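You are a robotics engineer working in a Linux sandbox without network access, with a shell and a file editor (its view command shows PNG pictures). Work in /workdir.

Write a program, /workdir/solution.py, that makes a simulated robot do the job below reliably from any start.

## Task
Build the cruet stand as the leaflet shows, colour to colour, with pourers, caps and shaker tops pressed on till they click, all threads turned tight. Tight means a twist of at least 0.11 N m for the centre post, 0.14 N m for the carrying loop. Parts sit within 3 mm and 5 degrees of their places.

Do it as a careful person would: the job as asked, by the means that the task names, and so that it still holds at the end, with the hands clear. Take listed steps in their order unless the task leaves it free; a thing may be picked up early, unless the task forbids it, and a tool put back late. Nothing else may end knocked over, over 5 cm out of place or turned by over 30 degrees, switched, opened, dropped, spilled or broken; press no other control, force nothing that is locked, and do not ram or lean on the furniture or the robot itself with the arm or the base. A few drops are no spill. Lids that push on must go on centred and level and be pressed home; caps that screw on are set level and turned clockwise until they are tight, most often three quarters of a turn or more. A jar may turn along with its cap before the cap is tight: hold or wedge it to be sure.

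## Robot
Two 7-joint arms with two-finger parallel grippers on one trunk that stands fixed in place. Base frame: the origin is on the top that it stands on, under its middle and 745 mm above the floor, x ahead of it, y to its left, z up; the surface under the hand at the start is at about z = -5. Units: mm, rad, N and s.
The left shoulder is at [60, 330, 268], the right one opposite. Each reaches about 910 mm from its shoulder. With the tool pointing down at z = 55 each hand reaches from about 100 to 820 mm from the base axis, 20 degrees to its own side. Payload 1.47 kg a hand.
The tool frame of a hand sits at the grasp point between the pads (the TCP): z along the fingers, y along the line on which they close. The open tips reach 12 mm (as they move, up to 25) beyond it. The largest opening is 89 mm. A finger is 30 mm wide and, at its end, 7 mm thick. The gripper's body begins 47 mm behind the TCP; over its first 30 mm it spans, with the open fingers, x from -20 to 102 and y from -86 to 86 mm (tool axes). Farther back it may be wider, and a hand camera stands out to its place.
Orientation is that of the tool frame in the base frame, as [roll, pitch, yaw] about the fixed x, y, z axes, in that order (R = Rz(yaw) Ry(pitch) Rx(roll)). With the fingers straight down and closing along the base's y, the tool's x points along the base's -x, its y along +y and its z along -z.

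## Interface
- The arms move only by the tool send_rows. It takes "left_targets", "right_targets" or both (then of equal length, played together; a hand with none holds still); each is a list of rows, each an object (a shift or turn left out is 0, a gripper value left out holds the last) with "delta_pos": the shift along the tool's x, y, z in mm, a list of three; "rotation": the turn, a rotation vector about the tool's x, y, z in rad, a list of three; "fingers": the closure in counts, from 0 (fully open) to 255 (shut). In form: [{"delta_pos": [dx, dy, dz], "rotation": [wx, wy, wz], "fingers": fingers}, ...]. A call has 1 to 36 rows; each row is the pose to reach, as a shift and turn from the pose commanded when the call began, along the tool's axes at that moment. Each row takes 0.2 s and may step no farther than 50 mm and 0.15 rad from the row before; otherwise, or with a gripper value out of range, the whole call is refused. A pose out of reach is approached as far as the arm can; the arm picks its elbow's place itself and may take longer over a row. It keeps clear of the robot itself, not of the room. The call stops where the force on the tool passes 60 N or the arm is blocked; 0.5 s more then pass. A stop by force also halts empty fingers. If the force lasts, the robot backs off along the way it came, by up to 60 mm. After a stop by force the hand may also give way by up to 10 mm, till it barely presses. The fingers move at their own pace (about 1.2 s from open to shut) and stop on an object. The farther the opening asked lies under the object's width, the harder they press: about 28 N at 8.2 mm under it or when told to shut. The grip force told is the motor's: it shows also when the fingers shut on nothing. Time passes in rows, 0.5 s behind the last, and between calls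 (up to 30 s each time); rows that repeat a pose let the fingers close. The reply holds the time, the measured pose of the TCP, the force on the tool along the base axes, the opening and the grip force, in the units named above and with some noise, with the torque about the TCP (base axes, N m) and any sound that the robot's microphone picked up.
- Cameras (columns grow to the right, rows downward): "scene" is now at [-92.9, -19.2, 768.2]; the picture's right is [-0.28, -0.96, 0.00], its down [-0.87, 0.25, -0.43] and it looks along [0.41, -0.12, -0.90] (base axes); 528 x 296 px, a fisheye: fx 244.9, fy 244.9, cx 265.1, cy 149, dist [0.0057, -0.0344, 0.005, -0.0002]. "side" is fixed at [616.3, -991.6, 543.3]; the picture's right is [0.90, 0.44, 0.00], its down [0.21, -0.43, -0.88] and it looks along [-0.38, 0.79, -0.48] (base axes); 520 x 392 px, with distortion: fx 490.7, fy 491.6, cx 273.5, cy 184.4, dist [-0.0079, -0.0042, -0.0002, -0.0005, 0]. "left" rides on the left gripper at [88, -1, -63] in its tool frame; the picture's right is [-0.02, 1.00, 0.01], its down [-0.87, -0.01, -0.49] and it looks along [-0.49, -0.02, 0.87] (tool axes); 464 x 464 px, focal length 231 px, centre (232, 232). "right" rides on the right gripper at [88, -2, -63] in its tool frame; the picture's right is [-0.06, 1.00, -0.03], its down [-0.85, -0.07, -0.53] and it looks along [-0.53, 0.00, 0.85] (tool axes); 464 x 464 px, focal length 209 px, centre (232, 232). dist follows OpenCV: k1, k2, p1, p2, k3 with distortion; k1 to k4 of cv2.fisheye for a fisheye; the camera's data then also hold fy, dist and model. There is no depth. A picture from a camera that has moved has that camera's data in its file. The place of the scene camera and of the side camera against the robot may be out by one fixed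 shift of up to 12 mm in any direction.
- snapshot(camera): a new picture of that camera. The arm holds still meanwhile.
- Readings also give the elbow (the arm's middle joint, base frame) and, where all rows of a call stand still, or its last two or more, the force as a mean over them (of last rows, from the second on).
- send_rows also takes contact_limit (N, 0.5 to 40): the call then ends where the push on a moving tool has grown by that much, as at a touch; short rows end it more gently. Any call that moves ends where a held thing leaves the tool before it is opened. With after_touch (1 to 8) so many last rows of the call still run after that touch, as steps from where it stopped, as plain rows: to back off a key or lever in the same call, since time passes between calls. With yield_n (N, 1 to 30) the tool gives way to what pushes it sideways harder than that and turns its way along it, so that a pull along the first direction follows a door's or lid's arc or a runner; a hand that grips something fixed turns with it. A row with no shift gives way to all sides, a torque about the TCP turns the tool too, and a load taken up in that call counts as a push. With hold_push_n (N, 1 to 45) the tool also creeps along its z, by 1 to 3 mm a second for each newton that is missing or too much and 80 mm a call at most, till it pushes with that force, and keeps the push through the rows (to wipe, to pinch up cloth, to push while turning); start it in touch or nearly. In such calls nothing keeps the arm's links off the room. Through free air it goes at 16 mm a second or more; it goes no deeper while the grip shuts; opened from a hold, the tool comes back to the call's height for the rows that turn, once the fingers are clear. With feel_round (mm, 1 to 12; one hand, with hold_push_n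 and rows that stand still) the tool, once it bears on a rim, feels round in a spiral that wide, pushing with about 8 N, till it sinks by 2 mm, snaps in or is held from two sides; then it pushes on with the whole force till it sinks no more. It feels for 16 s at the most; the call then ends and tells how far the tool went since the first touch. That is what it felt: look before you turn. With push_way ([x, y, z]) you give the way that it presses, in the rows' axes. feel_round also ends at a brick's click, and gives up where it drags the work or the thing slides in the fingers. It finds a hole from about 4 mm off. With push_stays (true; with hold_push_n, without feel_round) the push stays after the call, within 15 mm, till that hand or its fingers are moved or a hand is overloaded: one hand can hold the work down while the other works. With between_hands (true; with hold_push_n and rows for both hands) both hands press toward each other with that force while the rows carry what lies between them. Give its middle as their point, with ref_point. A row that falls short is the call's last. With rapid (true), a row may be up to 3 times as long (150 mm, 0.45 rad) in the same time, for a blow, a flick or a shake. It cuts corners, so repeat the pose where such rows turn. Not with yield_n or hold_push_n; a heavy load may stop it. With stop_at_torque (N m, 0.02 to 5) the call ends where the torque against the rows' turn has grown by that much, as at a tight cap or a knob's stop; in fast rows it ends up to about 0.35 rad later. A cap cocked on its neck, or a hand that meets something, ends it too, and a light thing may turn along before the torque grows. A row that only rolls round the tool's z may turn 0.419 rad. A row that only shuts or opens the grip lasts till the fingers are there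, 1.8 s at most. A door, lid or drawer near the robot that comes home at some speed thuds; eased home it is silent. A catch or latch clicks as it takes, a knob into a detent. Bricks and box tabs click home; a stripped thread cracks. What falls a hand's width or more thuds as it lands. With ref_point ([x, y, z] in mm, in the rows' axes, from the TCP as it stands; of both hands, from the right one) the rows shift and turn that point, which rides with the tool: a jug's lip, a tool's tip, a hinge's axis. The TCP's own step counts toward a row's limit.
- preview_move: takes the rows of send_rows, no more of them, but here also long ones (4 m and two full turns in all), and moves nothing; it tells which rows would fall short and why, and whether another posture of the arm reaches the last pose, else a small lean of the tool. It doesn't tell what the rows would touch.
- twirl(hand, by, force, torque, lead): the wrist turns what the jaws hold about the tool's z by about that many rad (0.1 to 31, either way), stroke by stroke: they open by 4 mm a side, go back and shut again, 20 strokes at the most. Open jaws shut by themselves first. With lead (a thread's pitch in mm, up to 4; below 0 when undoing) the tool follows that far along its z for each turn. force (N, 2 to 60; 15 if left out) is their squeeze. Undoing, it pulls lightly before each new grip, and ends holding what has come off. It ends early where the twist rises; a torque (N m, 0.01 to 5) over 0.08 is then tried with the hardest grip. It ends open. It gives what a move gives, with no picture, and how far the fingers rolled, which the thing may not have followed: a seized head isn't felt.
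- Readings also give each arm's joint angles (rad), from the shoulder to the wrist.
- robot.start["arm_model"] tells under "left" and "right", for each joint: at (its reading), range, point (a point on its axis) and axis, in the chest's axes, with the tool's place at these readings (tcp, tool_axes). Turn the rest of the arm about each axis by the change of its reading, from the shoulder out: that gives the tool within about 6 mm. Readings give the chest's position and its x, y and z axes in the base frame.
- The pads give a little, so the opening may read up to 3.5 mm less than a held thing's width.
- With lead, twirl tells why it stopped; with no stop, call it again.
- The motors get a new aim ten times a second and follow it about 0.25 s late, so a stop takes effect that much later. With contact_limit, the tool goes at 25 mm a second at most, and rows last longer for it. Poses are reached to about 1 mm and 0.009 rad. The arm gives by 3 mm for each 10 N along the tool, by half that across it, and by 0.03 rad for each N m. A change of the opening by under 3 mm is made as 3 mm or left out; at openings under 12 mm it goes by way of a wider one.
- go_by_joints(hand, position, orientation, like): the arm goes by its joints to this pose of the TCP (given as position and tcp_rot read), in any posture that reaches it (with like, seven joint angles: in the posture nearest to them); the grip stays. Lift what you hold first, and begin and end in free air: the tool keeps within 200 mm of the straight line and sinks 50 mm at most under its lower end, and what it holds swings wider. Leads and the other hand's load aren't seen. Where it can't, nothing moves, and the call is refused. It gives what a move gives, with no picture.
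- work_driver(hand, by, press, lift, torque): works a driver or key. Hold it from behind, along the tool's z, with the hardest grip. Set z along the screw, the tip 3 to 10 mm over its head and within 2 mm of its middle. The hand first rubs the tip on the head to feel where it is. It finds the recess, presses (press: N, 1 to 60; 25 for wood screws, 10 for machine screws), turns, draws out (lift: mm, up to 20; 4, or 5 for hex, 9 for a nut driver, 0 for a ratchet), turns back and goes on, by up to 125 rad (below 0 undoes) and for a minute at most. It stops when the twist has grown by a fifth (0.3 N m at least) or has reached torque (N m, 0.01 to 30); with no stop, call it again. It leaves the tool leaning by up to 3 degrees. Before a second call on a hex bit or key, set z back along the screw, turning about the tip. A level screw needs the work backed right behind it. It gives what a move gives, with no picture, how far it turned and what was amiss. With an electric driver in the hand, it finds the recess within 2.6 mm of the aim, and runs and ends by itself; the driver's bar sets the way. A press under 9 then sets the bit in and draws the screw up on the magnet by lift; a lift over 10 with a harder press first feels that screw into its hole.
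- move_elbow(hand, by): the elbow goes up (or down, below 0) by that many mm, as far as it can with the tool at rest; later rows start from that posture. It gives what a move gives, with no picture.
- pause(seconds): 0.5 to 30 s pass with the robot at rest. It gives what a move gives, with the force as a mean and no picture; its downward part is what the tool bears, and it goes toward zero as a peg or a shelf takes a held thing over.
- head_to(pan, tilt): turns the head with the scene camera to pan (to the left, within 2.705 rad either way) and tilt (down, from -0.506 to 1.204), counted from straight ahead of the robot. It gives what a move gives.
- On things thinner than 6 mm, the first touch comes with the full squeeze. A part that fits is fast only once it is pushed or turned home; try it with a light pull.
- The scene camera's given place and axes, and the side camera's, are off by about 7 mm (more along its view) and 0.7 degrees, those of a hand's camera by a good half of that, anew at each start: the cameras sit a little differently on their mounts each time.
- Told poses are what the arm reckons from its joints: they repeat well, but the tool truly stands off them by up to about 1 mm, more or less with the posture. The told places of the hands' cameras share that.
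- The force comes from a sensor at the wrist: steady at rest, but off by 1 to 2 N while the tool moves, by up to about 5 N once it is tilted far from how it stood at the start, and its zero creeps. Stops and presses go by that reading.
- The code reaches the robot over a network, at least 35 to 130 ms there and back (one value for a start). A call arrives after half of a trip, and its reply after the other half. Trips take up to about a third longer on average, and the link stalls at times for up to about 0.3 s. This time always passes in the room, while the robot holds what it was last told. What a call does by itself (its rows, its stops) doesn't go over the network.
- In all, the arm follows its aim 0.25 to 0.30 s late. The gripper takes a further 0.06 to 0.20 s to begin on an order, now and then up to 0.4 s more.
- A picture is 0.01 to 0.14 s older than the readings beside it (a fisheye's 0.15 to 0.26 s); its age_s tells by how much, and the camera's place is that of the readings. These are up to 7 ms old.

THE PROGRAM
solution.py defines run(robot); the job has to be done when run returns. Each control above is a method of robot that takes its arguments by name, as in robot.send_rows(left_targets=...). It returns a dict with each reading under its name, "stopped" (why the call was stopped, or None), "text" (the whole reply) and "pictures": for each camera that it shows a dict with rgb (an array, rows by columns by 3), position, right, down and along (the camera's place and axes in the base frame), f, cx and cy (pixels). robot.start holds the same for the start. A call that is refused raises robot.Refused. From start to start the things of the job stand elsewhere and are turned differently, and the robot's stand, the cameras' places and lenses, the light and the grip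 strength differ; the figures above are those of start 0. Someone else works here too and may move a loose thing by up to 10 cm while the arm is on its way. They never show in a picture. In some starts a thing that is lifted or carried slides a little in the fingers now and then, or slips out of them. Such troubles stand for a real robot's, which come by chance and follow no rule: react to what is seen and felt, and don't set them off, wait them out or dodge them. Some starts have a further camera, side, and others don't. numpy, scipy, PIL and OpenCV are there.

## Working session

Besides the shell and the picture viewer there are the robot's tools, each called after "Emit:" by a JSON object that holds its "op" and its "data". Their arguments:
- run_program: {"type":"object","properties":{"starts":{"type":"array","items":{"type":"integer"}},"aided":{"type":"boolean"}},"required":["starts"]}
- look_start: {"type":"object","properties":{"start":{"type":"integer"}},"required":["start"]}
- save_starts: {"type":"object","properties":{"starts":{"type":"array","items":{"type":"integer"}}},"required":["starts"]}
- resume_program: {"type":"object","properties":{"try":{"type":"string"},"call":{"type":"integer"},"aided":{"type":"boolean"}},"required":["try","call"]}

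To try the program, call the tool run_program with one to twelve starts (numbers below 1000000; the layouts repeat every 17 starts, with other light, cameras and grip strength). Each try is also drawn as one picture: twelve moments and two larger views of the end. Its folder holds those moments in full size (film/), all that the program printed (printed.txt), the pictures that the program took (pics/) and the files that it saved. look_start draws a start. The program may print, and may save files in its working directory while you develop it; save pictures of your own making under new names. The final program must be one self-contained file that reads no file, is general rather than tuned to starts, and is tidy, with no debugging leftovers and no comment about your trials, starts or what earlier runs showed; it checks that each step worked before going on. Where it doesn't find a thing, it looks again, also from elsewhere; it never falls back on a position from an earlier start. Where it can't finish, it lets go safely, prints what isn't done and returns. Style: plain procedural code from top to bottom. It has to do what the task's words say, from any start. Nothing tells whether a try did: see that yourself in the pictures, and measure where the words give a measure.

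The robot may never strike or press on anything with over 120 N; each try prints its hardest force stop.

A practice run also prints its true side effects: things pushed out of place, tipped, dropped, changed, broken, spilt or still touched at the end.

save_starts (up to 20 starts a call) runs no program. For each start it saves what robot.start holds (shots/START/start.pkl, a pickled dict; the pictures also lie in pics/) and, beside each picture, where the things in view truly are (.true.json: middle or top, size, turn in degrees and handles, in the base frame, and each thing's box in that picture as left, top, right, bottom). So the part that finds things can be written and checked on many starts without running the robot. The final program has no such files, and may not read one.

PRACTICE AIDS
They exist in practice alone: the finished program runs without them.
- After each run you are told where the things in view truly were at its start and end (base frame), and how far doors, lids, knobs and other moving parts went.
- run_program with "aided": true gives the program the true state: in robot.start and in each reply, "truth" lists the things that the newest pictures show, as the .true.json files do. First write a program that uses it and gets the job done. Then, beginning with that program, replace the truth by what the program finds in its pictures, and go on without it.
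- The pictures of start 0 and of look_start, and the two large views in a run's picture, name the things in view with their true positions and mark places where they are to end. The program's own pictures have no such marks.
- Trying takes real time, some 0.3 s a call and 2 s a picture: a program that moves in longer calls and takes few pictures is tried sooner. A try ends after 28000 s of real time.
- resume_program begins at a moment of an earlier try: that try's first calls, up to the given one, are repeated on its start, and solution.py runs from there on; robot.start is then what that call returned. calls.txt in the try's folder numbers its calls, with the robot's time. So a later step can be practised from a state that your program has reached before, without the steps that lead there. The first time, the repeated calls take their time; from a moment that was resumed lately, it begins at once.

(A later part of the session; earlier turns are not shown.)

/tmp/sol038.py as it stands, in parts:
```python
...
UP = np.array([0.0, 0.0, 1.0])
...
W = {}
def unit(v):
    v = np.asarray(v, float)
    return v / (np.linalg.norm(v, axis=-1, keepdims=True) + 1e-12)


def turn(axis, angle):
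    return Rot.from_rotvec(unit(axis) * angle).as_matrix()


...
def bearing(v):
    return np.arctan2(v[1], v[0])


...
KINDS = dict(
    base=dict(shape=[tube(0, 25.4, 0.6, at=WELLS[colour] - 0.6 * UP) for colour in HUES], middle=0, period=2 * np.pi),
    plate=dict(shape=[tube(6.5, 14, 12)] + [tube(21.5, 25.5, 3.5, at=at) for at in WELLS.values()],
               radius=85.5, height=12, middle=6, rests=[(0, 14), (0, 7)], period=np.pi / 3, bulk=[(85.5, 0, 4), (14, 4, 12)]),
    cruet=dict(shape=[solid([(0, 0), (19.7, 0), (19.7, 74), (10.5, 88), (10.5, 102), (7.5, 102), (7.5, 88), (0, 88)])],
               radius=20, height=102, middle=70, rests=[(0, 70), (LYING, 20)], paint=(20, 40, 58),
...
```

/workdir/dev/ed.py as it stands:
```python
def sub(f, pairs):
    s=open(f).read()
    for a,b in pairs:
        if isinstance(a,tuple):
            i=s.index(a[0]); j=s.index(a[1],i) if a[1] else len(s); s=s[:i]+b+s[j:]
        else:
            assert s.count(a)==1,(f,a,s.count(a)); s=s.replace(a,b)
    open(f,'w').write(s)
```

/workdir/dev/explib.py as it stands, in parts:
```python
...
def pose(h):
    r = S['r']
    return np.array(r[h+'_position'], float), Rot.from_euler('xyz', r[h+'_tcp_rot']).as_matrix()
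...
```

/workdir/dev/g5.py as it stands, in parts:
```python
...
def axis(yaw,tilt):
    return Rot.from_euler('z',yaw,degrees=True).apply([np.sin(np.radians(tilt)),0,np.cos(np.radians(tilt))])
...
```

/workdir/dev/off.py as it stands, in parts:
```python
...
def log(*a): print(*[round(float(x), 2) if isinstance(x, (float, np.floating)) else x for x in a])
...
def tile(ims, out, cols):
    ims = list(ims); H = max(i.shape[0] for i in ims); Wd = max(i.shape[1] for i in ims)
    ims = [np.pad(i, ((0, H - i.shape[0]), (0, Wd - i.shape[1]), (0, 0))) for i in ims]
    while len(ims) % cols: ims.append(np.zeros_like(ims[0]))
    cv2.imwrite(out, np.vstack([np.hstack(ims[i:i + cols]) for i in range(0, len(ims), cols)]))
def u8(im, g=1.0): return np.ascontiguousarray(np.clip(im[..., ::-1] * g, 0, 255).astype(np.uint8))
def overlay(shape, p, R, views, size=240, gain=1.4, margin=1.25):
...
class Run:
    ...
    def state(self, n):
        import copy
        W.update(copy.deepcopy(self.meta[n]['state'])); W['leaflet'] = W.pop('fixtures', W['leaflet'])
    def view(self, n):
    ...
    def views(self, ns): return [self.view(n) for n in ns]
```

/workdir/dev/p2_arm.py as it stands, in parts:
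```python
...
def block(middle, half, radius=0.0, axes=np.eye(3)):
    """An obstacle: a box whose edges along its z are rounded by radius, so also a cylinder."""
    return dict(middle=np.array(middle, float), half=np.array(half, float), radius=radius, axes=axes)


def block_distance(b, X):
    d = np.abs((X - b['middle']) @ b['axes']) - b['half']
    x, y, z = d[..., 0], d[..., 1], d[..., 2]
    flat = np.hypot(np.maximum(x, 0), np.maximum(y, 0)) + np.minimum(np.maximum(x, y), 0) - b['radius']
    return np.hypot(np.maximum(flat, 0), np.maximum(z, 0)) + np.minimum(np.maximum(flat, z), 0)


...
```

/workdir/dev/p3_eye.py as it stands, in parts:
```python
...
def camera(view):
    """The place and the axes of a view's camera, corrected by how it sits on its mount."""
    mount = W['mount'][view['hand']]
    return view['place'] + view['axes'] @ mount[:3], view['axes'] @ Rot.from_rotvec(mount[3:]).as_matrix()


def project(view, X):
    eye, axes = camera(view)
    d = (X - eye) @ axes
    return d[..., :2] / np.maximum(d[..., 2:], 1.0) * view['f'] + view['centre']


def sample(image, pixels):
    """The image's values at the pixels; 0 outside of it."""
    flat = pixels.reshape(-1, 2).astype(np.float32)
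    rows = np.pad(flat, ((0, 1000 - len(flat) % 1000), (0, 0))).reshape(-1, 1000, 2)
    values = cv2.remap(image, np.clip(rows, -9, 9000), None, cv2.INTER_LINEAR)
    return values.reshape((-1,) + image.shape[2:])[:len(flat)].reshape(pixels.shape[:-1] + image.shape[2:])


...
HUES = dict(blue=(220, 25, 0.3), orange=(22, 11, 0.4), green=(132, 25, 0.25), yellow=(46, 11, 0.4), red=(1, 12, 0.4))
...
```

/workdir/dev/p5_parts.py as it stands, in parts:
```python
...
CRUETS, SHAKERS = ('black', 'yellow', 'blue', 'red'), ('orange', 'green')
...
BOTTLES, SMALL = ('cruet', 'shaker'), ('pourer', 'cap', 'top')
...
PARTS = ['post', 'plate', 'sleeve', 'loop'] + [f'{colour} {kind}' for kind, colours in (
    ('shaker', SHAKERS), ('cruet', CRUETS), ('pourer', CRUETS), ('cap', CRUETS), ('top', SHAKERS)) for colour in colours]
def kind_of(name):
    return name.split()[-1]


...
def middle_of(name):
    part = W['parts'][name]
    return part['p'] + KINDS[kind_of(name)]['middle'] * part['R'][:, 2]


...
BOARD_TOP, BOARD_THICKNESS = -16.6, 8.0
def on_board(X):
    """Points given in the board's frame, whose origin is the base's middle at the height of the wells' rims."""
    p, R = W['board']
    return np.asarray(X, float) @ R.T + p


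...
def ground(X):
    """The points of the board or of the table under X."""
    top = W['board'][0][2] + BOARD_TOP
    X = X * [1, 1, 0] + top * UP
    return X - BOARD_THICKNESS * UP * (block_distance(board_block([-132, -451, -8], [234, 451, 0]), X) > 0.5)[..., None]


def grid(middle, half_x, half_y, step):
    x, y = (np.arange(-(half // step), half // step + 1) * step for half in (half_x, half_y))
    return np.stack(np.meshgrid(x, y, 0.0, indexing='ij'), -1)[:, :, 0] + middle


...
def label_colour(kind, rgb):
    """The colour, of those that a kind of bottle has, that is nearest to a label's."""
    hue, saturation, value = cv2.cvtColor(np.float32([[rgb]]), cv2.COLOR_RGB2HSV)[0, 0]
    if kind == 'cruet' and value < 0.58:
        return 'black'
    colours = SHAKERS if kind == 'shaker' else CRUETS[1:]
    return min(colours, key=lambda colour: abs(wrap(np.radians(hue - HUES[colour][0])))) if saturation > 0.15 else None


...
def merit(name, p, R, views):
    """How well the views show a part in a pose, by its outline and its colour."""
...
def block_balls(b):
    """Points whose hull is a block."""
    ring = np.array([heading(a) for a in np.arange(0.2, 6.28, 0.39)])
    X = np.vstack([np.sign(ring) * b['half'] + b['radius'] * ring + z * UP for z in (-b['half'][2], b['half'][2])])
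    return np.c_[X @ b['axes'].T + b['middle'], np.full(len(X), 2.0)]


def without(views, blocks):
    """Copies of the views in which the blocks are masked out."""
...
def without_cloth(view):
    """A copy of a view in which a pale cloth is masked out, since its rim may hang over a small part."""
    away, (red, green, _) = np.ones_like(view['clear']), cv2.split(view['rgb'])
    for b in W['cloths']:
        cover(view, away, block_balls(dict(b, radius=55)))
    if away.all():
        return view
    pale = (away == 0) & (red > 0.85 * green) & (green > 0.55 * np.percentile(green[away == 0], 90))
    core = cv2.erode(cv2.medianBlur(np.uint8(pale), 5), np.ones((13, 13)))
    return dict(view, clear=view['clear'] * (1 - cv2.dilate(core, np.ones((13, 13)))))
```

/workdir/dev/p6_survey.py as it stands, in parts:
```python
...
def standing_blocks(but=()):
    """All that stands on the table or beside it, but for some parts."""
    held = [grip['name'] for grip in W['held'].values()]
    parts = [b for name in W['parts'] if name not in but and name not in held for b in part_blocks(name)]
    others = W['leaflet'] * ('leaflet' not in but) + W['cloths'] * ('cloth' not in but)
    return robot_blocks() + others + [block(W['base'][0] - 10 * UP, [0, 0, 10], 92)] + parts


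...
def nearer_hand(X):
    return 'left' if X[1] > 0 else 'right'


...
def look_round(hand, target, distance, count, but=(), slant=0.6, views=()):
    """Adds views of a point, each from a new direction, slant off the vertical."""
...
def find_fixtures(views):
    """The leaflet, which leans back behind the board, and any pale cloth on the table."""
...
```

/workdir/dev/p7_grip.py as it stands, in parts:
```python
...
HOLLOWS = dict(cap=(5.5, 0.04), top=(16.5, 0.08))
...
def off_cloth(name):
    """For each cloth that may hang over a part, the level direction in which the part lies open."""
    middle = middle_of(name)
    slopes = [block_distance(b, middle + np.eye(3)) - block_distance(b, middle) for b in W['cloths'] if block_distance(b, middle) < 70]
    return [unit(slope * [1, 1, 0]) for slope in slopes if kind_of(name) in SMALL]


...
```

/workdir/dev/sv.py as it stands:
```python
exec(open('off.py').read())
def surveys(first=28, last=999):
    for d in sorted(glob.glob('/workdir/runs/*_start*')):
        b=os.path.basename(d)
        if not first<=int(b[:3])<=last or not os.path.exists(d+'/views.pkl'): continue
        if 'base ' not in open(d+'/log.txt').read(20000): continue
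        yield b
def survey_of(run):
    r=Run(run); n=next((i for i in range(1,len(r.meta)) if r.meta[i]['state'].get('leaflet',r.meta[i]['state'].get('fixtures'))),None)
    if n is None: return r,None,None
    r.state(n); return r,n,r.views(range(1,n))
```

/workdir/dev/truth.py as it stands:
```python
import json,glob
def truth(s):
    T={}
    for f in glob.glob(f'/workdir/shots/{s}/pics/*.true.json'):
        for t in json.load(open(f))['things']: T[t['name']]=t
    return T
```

```bash
cd /workdir/dev && cat > k9.py <<'EOF'
exec(open('off.py').read())
r=Run('053_start203'); r.state(59); vs=r.views([58,59]); a=unit([0.7,-0.59,-0.39]); R=turn(UP,bearing(a))@turn([0,1,0],np.arccos(a[2])); p=np.array([552,-330.61,28.57])
ims=overlay(KINDS['pourer']['shape'],p,R,vs,464,1.5,2.5)+[np.ascontiguousarray(u8(v['rgb'],1.4)[::-1,::-1]) for v in vs]
tile(ims,'/tmp/m.png',4)
print((p-W['board'][0])@W['board'][1],[block_distance(b,p+15*R[:,2]) for b in W['leaflet']])
EOF
python k9.py
```

```text
[ 288.89 -128.99    5.85] [np.float64(14.155381220204635), np.float64(20.759884902396035), np.float64(82.71660347983037)]
```

View /tmp/m.png

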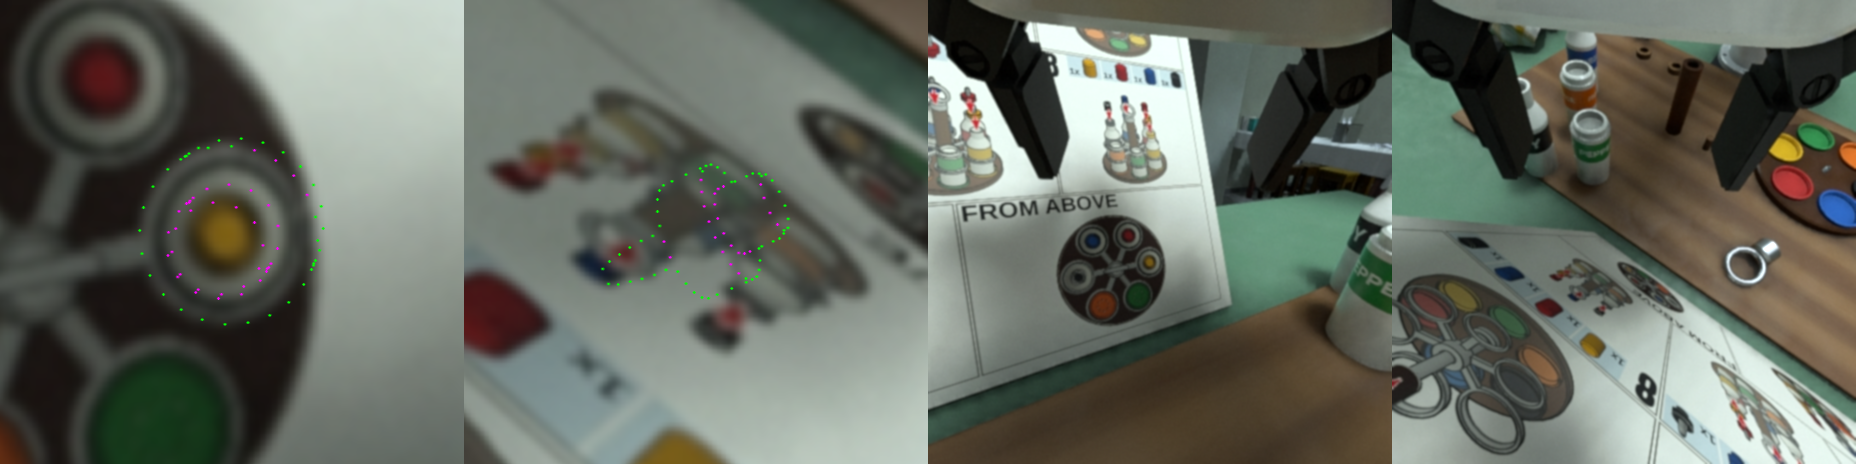

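```bash
cd /workdir/dev && grep -n "cloth" p*.py | cut -c1-170; sed -n '/^def find_fixtures/,/^def free_places/p;/^def survey/,$p' p6_survey.py; sed -n '/^def off_cloth/,/^def holds/p' p7_grip.py; awk '{ if (length($0)>140 && $0 !~ /DEV/) print FILENAME": "FNR }' p*.py
```

```text
p2_arm.py:372:    W.update(robot=robot, reply=robot.start, arm={}, aim={}, park={}, held={}, parts={}, mounted=[], done=[], leaflet=[], cloths=[],
p5_parts.py:223:    views = [without_cloth(view) for view in views] if kind in SMALL else views
p5_parts.py:255:def without_cloth(view):
p5_parts.py:256:    """A copy of a view in which a pale cloth is masked out, since its rim may hang over a small part."""
p5_parts.py:258:    for b in W['cloths']:
p6_survey.py:17:    others = W['leaflet'] * ('leaflet' not in but) + W['cloths'] * ('cloth' not in but)
p6_survey.py:138:    """The leaflet, which leans back behind the board, and any pale cloth on the table."""
p6_survey.py:151:            W['cloths'].append(board_block([*X.min(0)[:2], -8], [*X.max(0)[:2], 25]))
p7_grip.py:105:        fingers = path_gaps(p, R, width + play, standing_blocks([name, 'cloth']) + foot_zones())[0]
p7_grip.py:231:def off_cloth(name):
p7_grip.py:232:    """For each cloth that may hang over a part, the level direction in which the part lies open."""
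p7_grip.py:234:    slopes = [block_distance(b, middle + np.eye(3)) - block_distance(b, middle) for b in W['cloths'] if block_distance(b, middle) < 70]
p7_grip.py:243:    sides += [turn(UP, yaw) @ side for side in off_cloth(name) for yaw in (-0.9, 0, 0.9)]
p7_grip.py:264:    """Looks for a part that isn't where it was: round that place, under a cloth's rim, then all over the table from several sides."""
p7_grip.py:266:    rounds = [(last, 3, 0.4, 0.22)] + [(ground(b['middle']), 5, 1.0, 0.2) for b in W['cloths'] if kind_of(name) in SMALL]
p7_grip.py:270:        views = look_round(nearer_hand(spot), spot, 240, count, ['cloth'], slant) if count else scan_table(slant)
p7_grip.py:298:    if score < 0.22 and not off_cloth(name):
def find_fixtures(views):
    """The leaflet, which leans back behind the board, and any pale cloth on the table."""
    slope, foot = turn([0, 1, 0], -np.radians(60)), np.array([243, 0, BOARD_TOP - BOARD_THICKNESS])
    sheet = on_board(grid([70, 0, 0], 60, 480, 4) @ slope.T + foot)
    pale = blend(sheet, views, lambda rgb: rgb.min(-1) / (rgb.max(-1) + 0.01) * np.minimum(rgb.min(-1), 0.6)).mean(0)
    y = 4 * np.convolve(pale, np.ones(105), 'same').argmax() - 480
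    W['leaflet'] = [block(on_board(slope @ [155, y, -10] + foot), [155, 214, 13], 0, W['board'][1] @ slope),
                    board_block([250, y - 214, -8], [450, y + 214, -4]), board_block([380, y - 135, -8], [450, y + 135, 200])]
    places = grid([50, -30, BOARD_TOP + 10], 330, 650, 8)
    pale = blend(on_board(places), without(views, standing_blocks()), lambda rgb: (rgb[..., 1] > 0.58) & (rgb[..., 0] > 0.92 * rgb[..., 1]))
    pale = (cv2.blur(np.float32(pale), (7, 7)) > 0.75) & (ground(on_board(places))[..., 2] < W['board'][0][2] + BOARD_TOP - 1)
    count, labels = cv2.connectedComponents(pale.astype(np.uint8))
    for X in (places[labels == label] for label in range(1, count)):
        if len(X) > 25:
            W['cloths'].append(board_block([*X.min(0)[:2], -8], [*X.max(0)[:2], 25]))
            log('pale', X.min(0), X.max(0))  # DEV
    log('leaflet', y)  # DEV


def free_places(places, but=()):
def survey():
    """Finds the base, what stands around, and the parts. False if there is no base to be seen."""
    views = calibrate() or calibrate()
    if not views:
        return False
    views += scan_table()
    fit_wells(*W['base'], views, (2, 1.5, 1.5))
    find_fixtures(views)
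    find_parts(table_places(), views[2:])
    W['unseen'] = []
    for hand in (other_hand(nearer_hand(W['base'][0])), nearer_hand(W['base'][0])):
        views += look_round(hand, W['base'][0], 140, 2)
    fit_wells(*W['base'], without(views, [b for name in W['parts'] for b in part_blocks(name)]), (3, 2, 1.5, 1.5))
    return True
def off_cloth(name):
    """For each cloth that may hang over a part, the level direction in which the part lies open."""
    middle = middle_of(name)
    slopes = [block_distance(b, middle + np.eye(3)) - block_distance(b, middle) for b in W['cloths'] if block_distance(b, middle) < 70]
    return [unit(slope * [1, 1, 0]) for slope in slopes if kind_of(name) in SMALL]


def measure(hand, name):
    """Looks at a part from close by and corrects its pose. False if it isn't where it was."""
    kind, middle, axis = kind_of(name), middle_of(name), W['parts'][name]['R'][:, 2]
    distance = dict(plate=230, post=230, cruet=180, shaker=170, sleeve=160).get(kind, 150)
    sides = [axis, -axis] if kind in HOLLOWS and abs(axis[2]) < 0.7 else []
    sides += [turn(UP, yaw) @ side for side in off_cloth(name) for yaw in (-0.9, 0, 0.9)]
    views = [look(hand, middle, 105, lambda way, R: 25 * (1 - way @ unit(side + 0.6 * UP)), [name]) for side in sides]
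    views = [view for view in views if view]
    views = look_round(hand, middle, distance, 2 + (kind in ('post', 'loop', 'cap')) - len(views), [name], views=views)
    if not views:
        return False
    score, p, R = locate(name, middle, views)
    shift = (p + KINDS[kind]['middle'] * R[:, 2] - middle) * [1, 1, 0]
    if np.linalg.norm(shift) > 10:
        score, p, R = max((score, p, R), locate(name, middle + 1.5 * shift, views), key=lambda f: f[0])
    if kind in HOLLOWS and hole_shows(kind, p, R, views) < 0:
        score, p, R = fit_part(name, p + KINDS[kind]['height'] * R[:, 2], R * [1, -1, -1], views)
    log('measured', name, 0.0, score, 0.0, p, R[:, 2], p + KINDS[kind]['middle'] * R[:, 2] - middle, [v['n'] for v in views])  # DEV
    # The board's wooden strips look a little like a sleeve that lies.
    if score < (0.42 if name == 'sleeve' else 0.33):
        return False
    W['parts'][name] = dict(p=p, R=R)
    return True


def find_again(name):
    """Looks for a part that isn't where it was: round that place, under a cloth's rim, then all over the table from several sides."""
    last, tried = ground(middle_of(name) if name in W['parts'] else W['base'][0]), []
    rounds = [(last, 3, 0.4, 0.22)] + [(ground(b['middle']), 5, 1.0, 0.2) for b in W['cloths'] if kind_of(name) in SMALL]
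    for spot, count, slant, least in rounds + [(None, 0, 0.0, 0.22), (None, 0, 0.6, 0.17), (None, 0, -0.6, 0.14)]:
        W['parts'].pop(name, None)
        W['unseen'] = [block(last, [0, 0, KINDS[kind_of(name)]['height']], 900)]
        views = look_round(nearer_hand(spot), spot, 240, count, ['cloth'], slant) if count else scan_table(slant)
        W['unseen'] = []
        places = grid(spot, 150, 150, 3) if count else table_places()
        for score, p, R in search_between(name, places, views, 6)[:3] if views else ():
            log('again', name, slant, score, p)  # DEV
            W['parts'][name] = dict(p=p, R=R)
            if score > (0.37 if any(np.linalg.norm(middle_of(name) - place) < 15 for place in tried) else least):
                tried.append(middle_of(name))
                if measure(nearer_hand(p), name):
                    return True
    W['parts'].pop(name, None)
    return False


def holds(hand):
```

```bash
cd /workdir/dev && sed -i "s/W\['cloths'\]/W['cloth']/g; s/cloths=\[\]/cloth=[]/" p*.py && cat > /tmp/e2.py <<'EOF'
from ed import sub
sub('off.py',[("W['leaflet'] = W.pop('fixtures', W['leaflet'])","W['leaflet'] = W.pop('fixtures', W['leaflet']); W['cloth'] = W.pop('cloths', W['cloth'])")])
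sub('p6_survey.py',[('''def find_fixtures(views):
    """The leaflet, which leans back behind the board, and any pale cloth on the table."""''','''def find_leaflet(views):
    """The leaflet leans back behind the board: its sheet, its foot and its strut."""'''),
("[450, y + 214, -4])","[450, y + 214, 0])"),
(("    places = grid([50, -30, BOARD_TOP + 10], 330, 650, 8)","def free_places"),'''    log('leaflet', y)  # DEV


def find_cloth(views):
    """A crumpled cloth is a wide patch beside the board that is paler than the table. It is kept as a few cylinders."""
    places, total, weight = on_board(grid([50, -30, BOARD_TOP + 22], 330, 640, 4)), 0, 0.3
    beside = ground(places)[..., 2] < W['board'][0][2] + BOARD_TOP - 1
    W['cloth'] = []
    for view in without(views, standing_blocks()):
        rgb, clear = (sample(view[key], project(view, places)) for key in ('rgb', 'clear'))
        worth = clear * beside * np.minimum(400 ** 2 / ((places - camera(view)[0]) ** 2).sum(-1), 2)
        if (worth > 0.5).sum() > 300:
            red, green, _ = cv2.split(rgb / (np.median(rgb[worth > 0.5], 0) + 1))
            total, weight = total + worth * (red > 1.1 * np.maximum(green, 1)), weight + worth
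    pale = cv2.medianBlur(np.uint8(beside & (total / weight > 0.55)), 7)
    depth = 4 * cv2.distanceTransform(np.pad(pale, 1), cv2.DIST_L2, 5)[1:-1, 1:-1]
    labels = cv2.connectedComponents(np.uint8(depth > 14))[1]
    depth *= (labels == labels.flat[depth.argmax()]) & (depth.max() > 30)
    while depth.max() > 14:
        middle, radius = places.reshape(-1, 3)[depth.argmax()], depth.max()
        W['cloth'].append(block(ground(middle), [0, 0, min(30 + radius, 80)], radius))
        depth *= np.linalg.norm(places - middle, axis=2) + depth > radius + 20
    log('cloth', *[np.r_[((b['middle'] - W['board'][0]) @ W['board'][1])[:2], b['radius']].round() for b in W['cloth']])  # DEV


'''),
('''    find_fixtures(views)
''','''    find_leaflet(views)
    find_cloth(views)
    if W['cloth']:
        middle = W['cloth'][0]['middle']
        views += look_round(nearer_hand(middle), middle, 330, 3, ['cloth'], 0.3)
        find_cloth(views)
''')])
sub('p5_parts.py',[("block_balls(dict(b, radius=55))","block_balls(dict(b, radius=b['radius'] + 20))"),
("a pale cloth is masked out","the cloth is masked out"),
('''    """The colour, of those that a kind of bottle has, that is nearest to a label's."""''','''    """The colour that is nearest to a label's. Red and orange are hard to tell apart, but no kind of bottle has both."""'''),
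("    colours = SHAKERS if kind == 'shaker' else CRUETS[1:]\n","    colours = [colour for colour in HUES if colour != ('red' if kind == 'shaker' else 'orange')]\n")])
sub('p7_grip.py',[(("def off_cloth","def measure"),'''def off_cloth(name):
    """If the cloth may hang over a part: some level directions in which that lies open."""
    middle = middle_of(name)
    near = [b for b in W['cloth'] if block_distance(b, middle) < 45 and kind_of(name) in SMALL]
    away = sum(unit((middle - b['middle']) * [1, 1, 0]) * (45 - block_distance(b, middle)) for b in near)
    return [turn(UP, yaw) @ unit(away) for yaw in (-0.7, 0, 0.7) if near]


def mistaken(name, p, R, views):
    """True if the views plainly show another loose bottle in a bottle's pose. The two then change places."""
    loose = [other for other in PARTS if kind_of(other) in BOTTLES and other not in W['mounted']]
    score, other = max((merit(other, p, R, views), other) for other in loose)
    if other == name or score < 0.42:
        return False
    log('NOTE mistaken', name, other, score)  # DEV
    W['parts'][name], W['parts'][other] = W['parts'].get(other, W['parts'][name]), dict(p=p, R=R)
    return True


'''),
('''    sides = [axis, -axis] if kind in HOLLOWS and abs(axis[2]) < 0.7 else []
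    sides += [turn(UP, yaw) @ side for side in off_cloth(name) for yaw in (-0.9, 0, 0.9)]
''','''    sides = ([axis, -axis] if kind in HOLLOWS and abs(axis[2]) < 0.7 else []) + off_cloth(name)
'''),
("    if score < (0.42 if name == 'sleeve' else 0.33):","    if kind in BOTTLES and mistaken(name, p, R, views) or score < (0.42 if name == 'sleeve' else 0.33):"),
("under a cloth's rim, then","under the cloth's rim, then"),
("for b in W['cloth'] if kind_of(name) in SMALL]\n    for spot","for b in W['cloth'][:1] if kind_of(name) in SMALL]\n    for spot")])
EOF
PYTHONPATH=. python /tmp/e2.py; cat > k10.py <<'EOF'
exec(open('sv.py').read())
ims=[]
for run in list(surveys(38)):
    r,n,views=survey_of(run)
    if n is None or n<5: continue
    W['parts']={}; print(run,end=' '); find_cloth(views)
    c=on_board([-20,-560,BOARD_TOP+22]); v=min(views,key=lambda v:np.linalg.norm((camera(v)[0]-c)[:2]))
    X=on_board(grid([-20,-560,BOARD_TOP+22],150,130,1.5)[::-1,::-1]); im=u8(sample(v['rgb'],project(v,X)),1.2)
    for b in W['cloth']:
        x,y,_=(b['middle']-W['board'][0])@W['board'][1]; cv2.circle(im,(int((-430-y)/1.5),int((130-x)/1.5)),int(b['radius']/1.5),(0,0,255),1)
    cv2.putText(im,run.split('start')[1],(5,15),0,0.5,(255,255,255),1); ims.append(im)
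tile(ims,'/tmp/m.png',10)
EOF
time python k10.py | cut -c1-200 | tail -12
```

```text
049_start155 cloth [ -14. -566.   56.] [  10. -558.   53.] [ -50. -574.   41.] [ -82. -570.   32.] [  50. -586.   24.] [  38. -506.   14.]
049_start156 cloth [  14. -554.   58.] [ -14. -566.   57.] [ -46. -570.   46.] [ -78. -566.   36.] [  30. -502.   23.]
049_start157 cloth [ -22. -570.   52.] [   6. -570.   44.] [ -54. -574.   41.] [ -82. -570.   34.] [  34. -554.   34.] [  46. -590.   21.]
049_start158 cloth [  14. -554.   59.] [ -14. -566.   57.] [ -46. -570.   46.] [ -78. -570.   34.] [  58. -594.   20.] [  30. -490.   14.]
049_start159 cloth [ -14. -566.   56.] [   6. -558.   56.] [ -46. -570.   46.] [ -78. -566.   36.] [  30. -510.   22.] [  54. -594.   17.]
049_start160 cloth [ -14. -566.   56.] [   6. -558.   56.] [ -46. -570.   46.] [ -78. -570.   34.] [  26. -518.   32.]
053_start203 cloth [ -58. -570.   41.] [ -34. -586.   34.] [ -90. -562.   29.] [  -6. -602.   23.]
053_start208 cloth [  -6. -566.   61.] [  14. -550.   57.] [ -42. -574.   44.] [ -74. -570.   36.] [  50. -598.   17.]
053_start220 cloth [ -54. -570.   43.] [ -26. -590.   33.] [ -86. -566.   32.] [  -2. -594.   32.] [  42. -550.   30.] [  22. -518.   26.] [  26. -578.   22.] [ -30. -534.   21.]
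053_start225 cloth [ -42. -570.   46.] [  26. -522.   39.] [ -78. -566.   36.] [ -22. -546.   34.] [  46. -542.   32.] [ -14. -594.   30.] [  62. -566.   24.]
053_start237 cloth [ -50. -574.   42.] [ -78. -570.   35.] [  26. -522.   34.] [ -26. -590.   34.] [  42. -542.   29.] [ -30. -538.   23.]
053_start254 cloth [ -50. -570.   43.] [ -82. -570.   34.] [ -26. -590.   32.] [ -26. -530.   18.]
real	0m39.840s
user	0m38.219s
sys	0m0.846s
```

View /tmp/m.png

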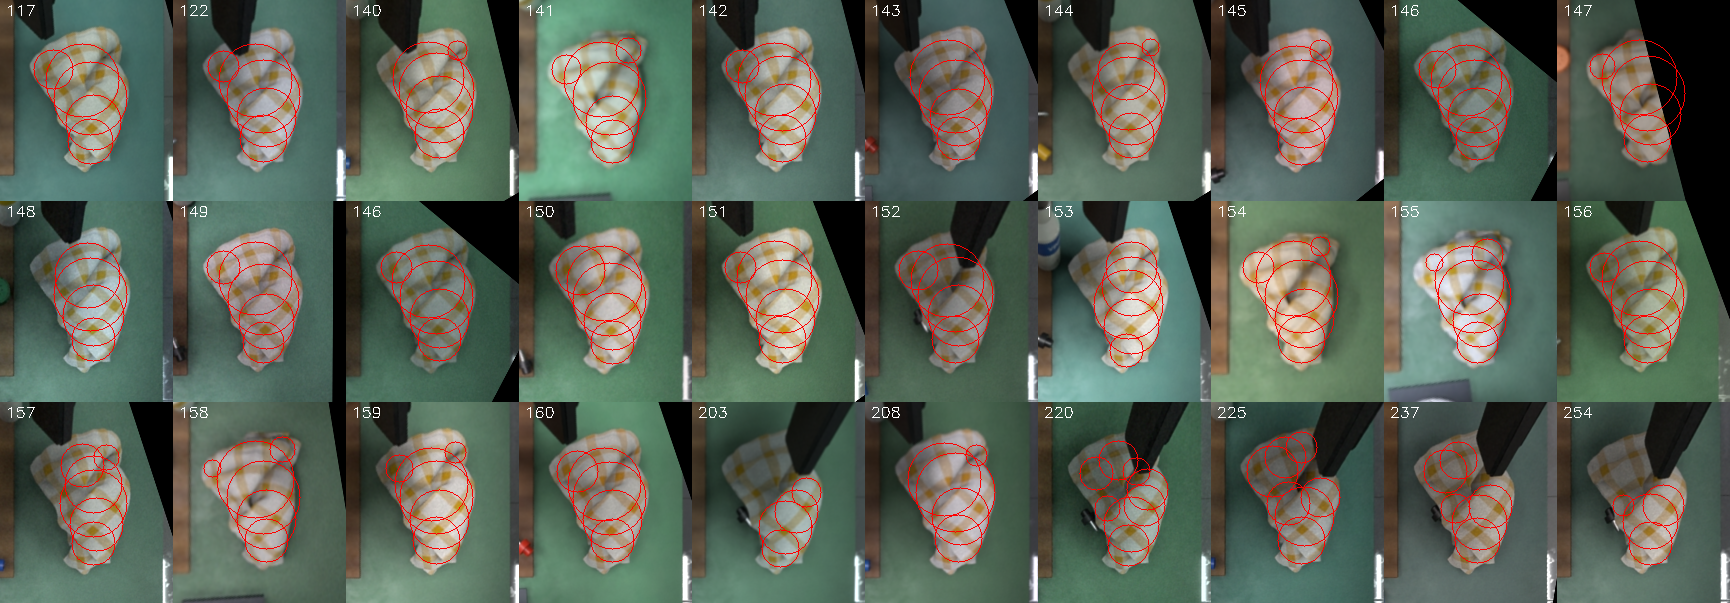

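```bash
cd /workdir; ls dev; wc -l dev/p*.py
```

```text
bases.pkl
build.sh
c1.py
c2.py
c3.py
c4.py
c5.py
c6.py
c7.py
c8.py
c9.py
cr.py
d1.py
d10.py
d11.py
d12.py
d13.py
d14.py
d15.py
d16.py
d17.py
d18.py
d19.py
d2.py
d20.py
d21.py
d3.py
d30.py
d31.py
d32.py
d4.py
d5.py
d6.py
d7.py
d8.py
d9.py
devlog.py
devres.py
ds.py
e1.py
e10.py
e11.py
e12.py
e13.py
e14.py
e15.py
e16.py
e17.py
e18.py
e2.py
e3.py
e4.py
e5.py
e6.py
e7.py
e8.py
e9.py
ed.py
explib.py
fin.py
final.sh
g1.py
g2.py
g3.py
g4.py
g5.py
h1.py
h10.py
h2.py
h3.py
h4.py
h5.py
h6.py
h7.py
h8.py
h9.py
k1.py
k10.py
k2.py
k3.py
k4.py
k5.py
k6.py
k7.py
k8.py
k9.py
kin.py
l1.py
lg
lq
ls1
ls2
mont.py
names.py
ob.py
off.py
ov.py
p1_head.py
p2_arm.py
p3_eye.py
p4_shape.py
p5_parts.py
p6_survey.py
p7_grip.py
p8_job.py
p9_run.py
r1.py
r2.py
res.sh
s1.py
s2.py
s3.py
s4.py
s5.py
sv.py
t1.py
t2.py
t3.py
t4.py
t5.py
t6.py
truth.py
v1.py
vis.py
w1.py
w2.py
w3.py
x.py
    44 dev/p1_head.py
   377 dev/p2_arm.py
    78 dev/p3_eye.py
   111 dev/p4_shape.py
   264 dev/p5_parts.py
   229 dev/p6_survey.py
   413 dev/p7_grip.py
   350 dev/p8_job.py
   115 dev/p9_run.py
  1981 total
```

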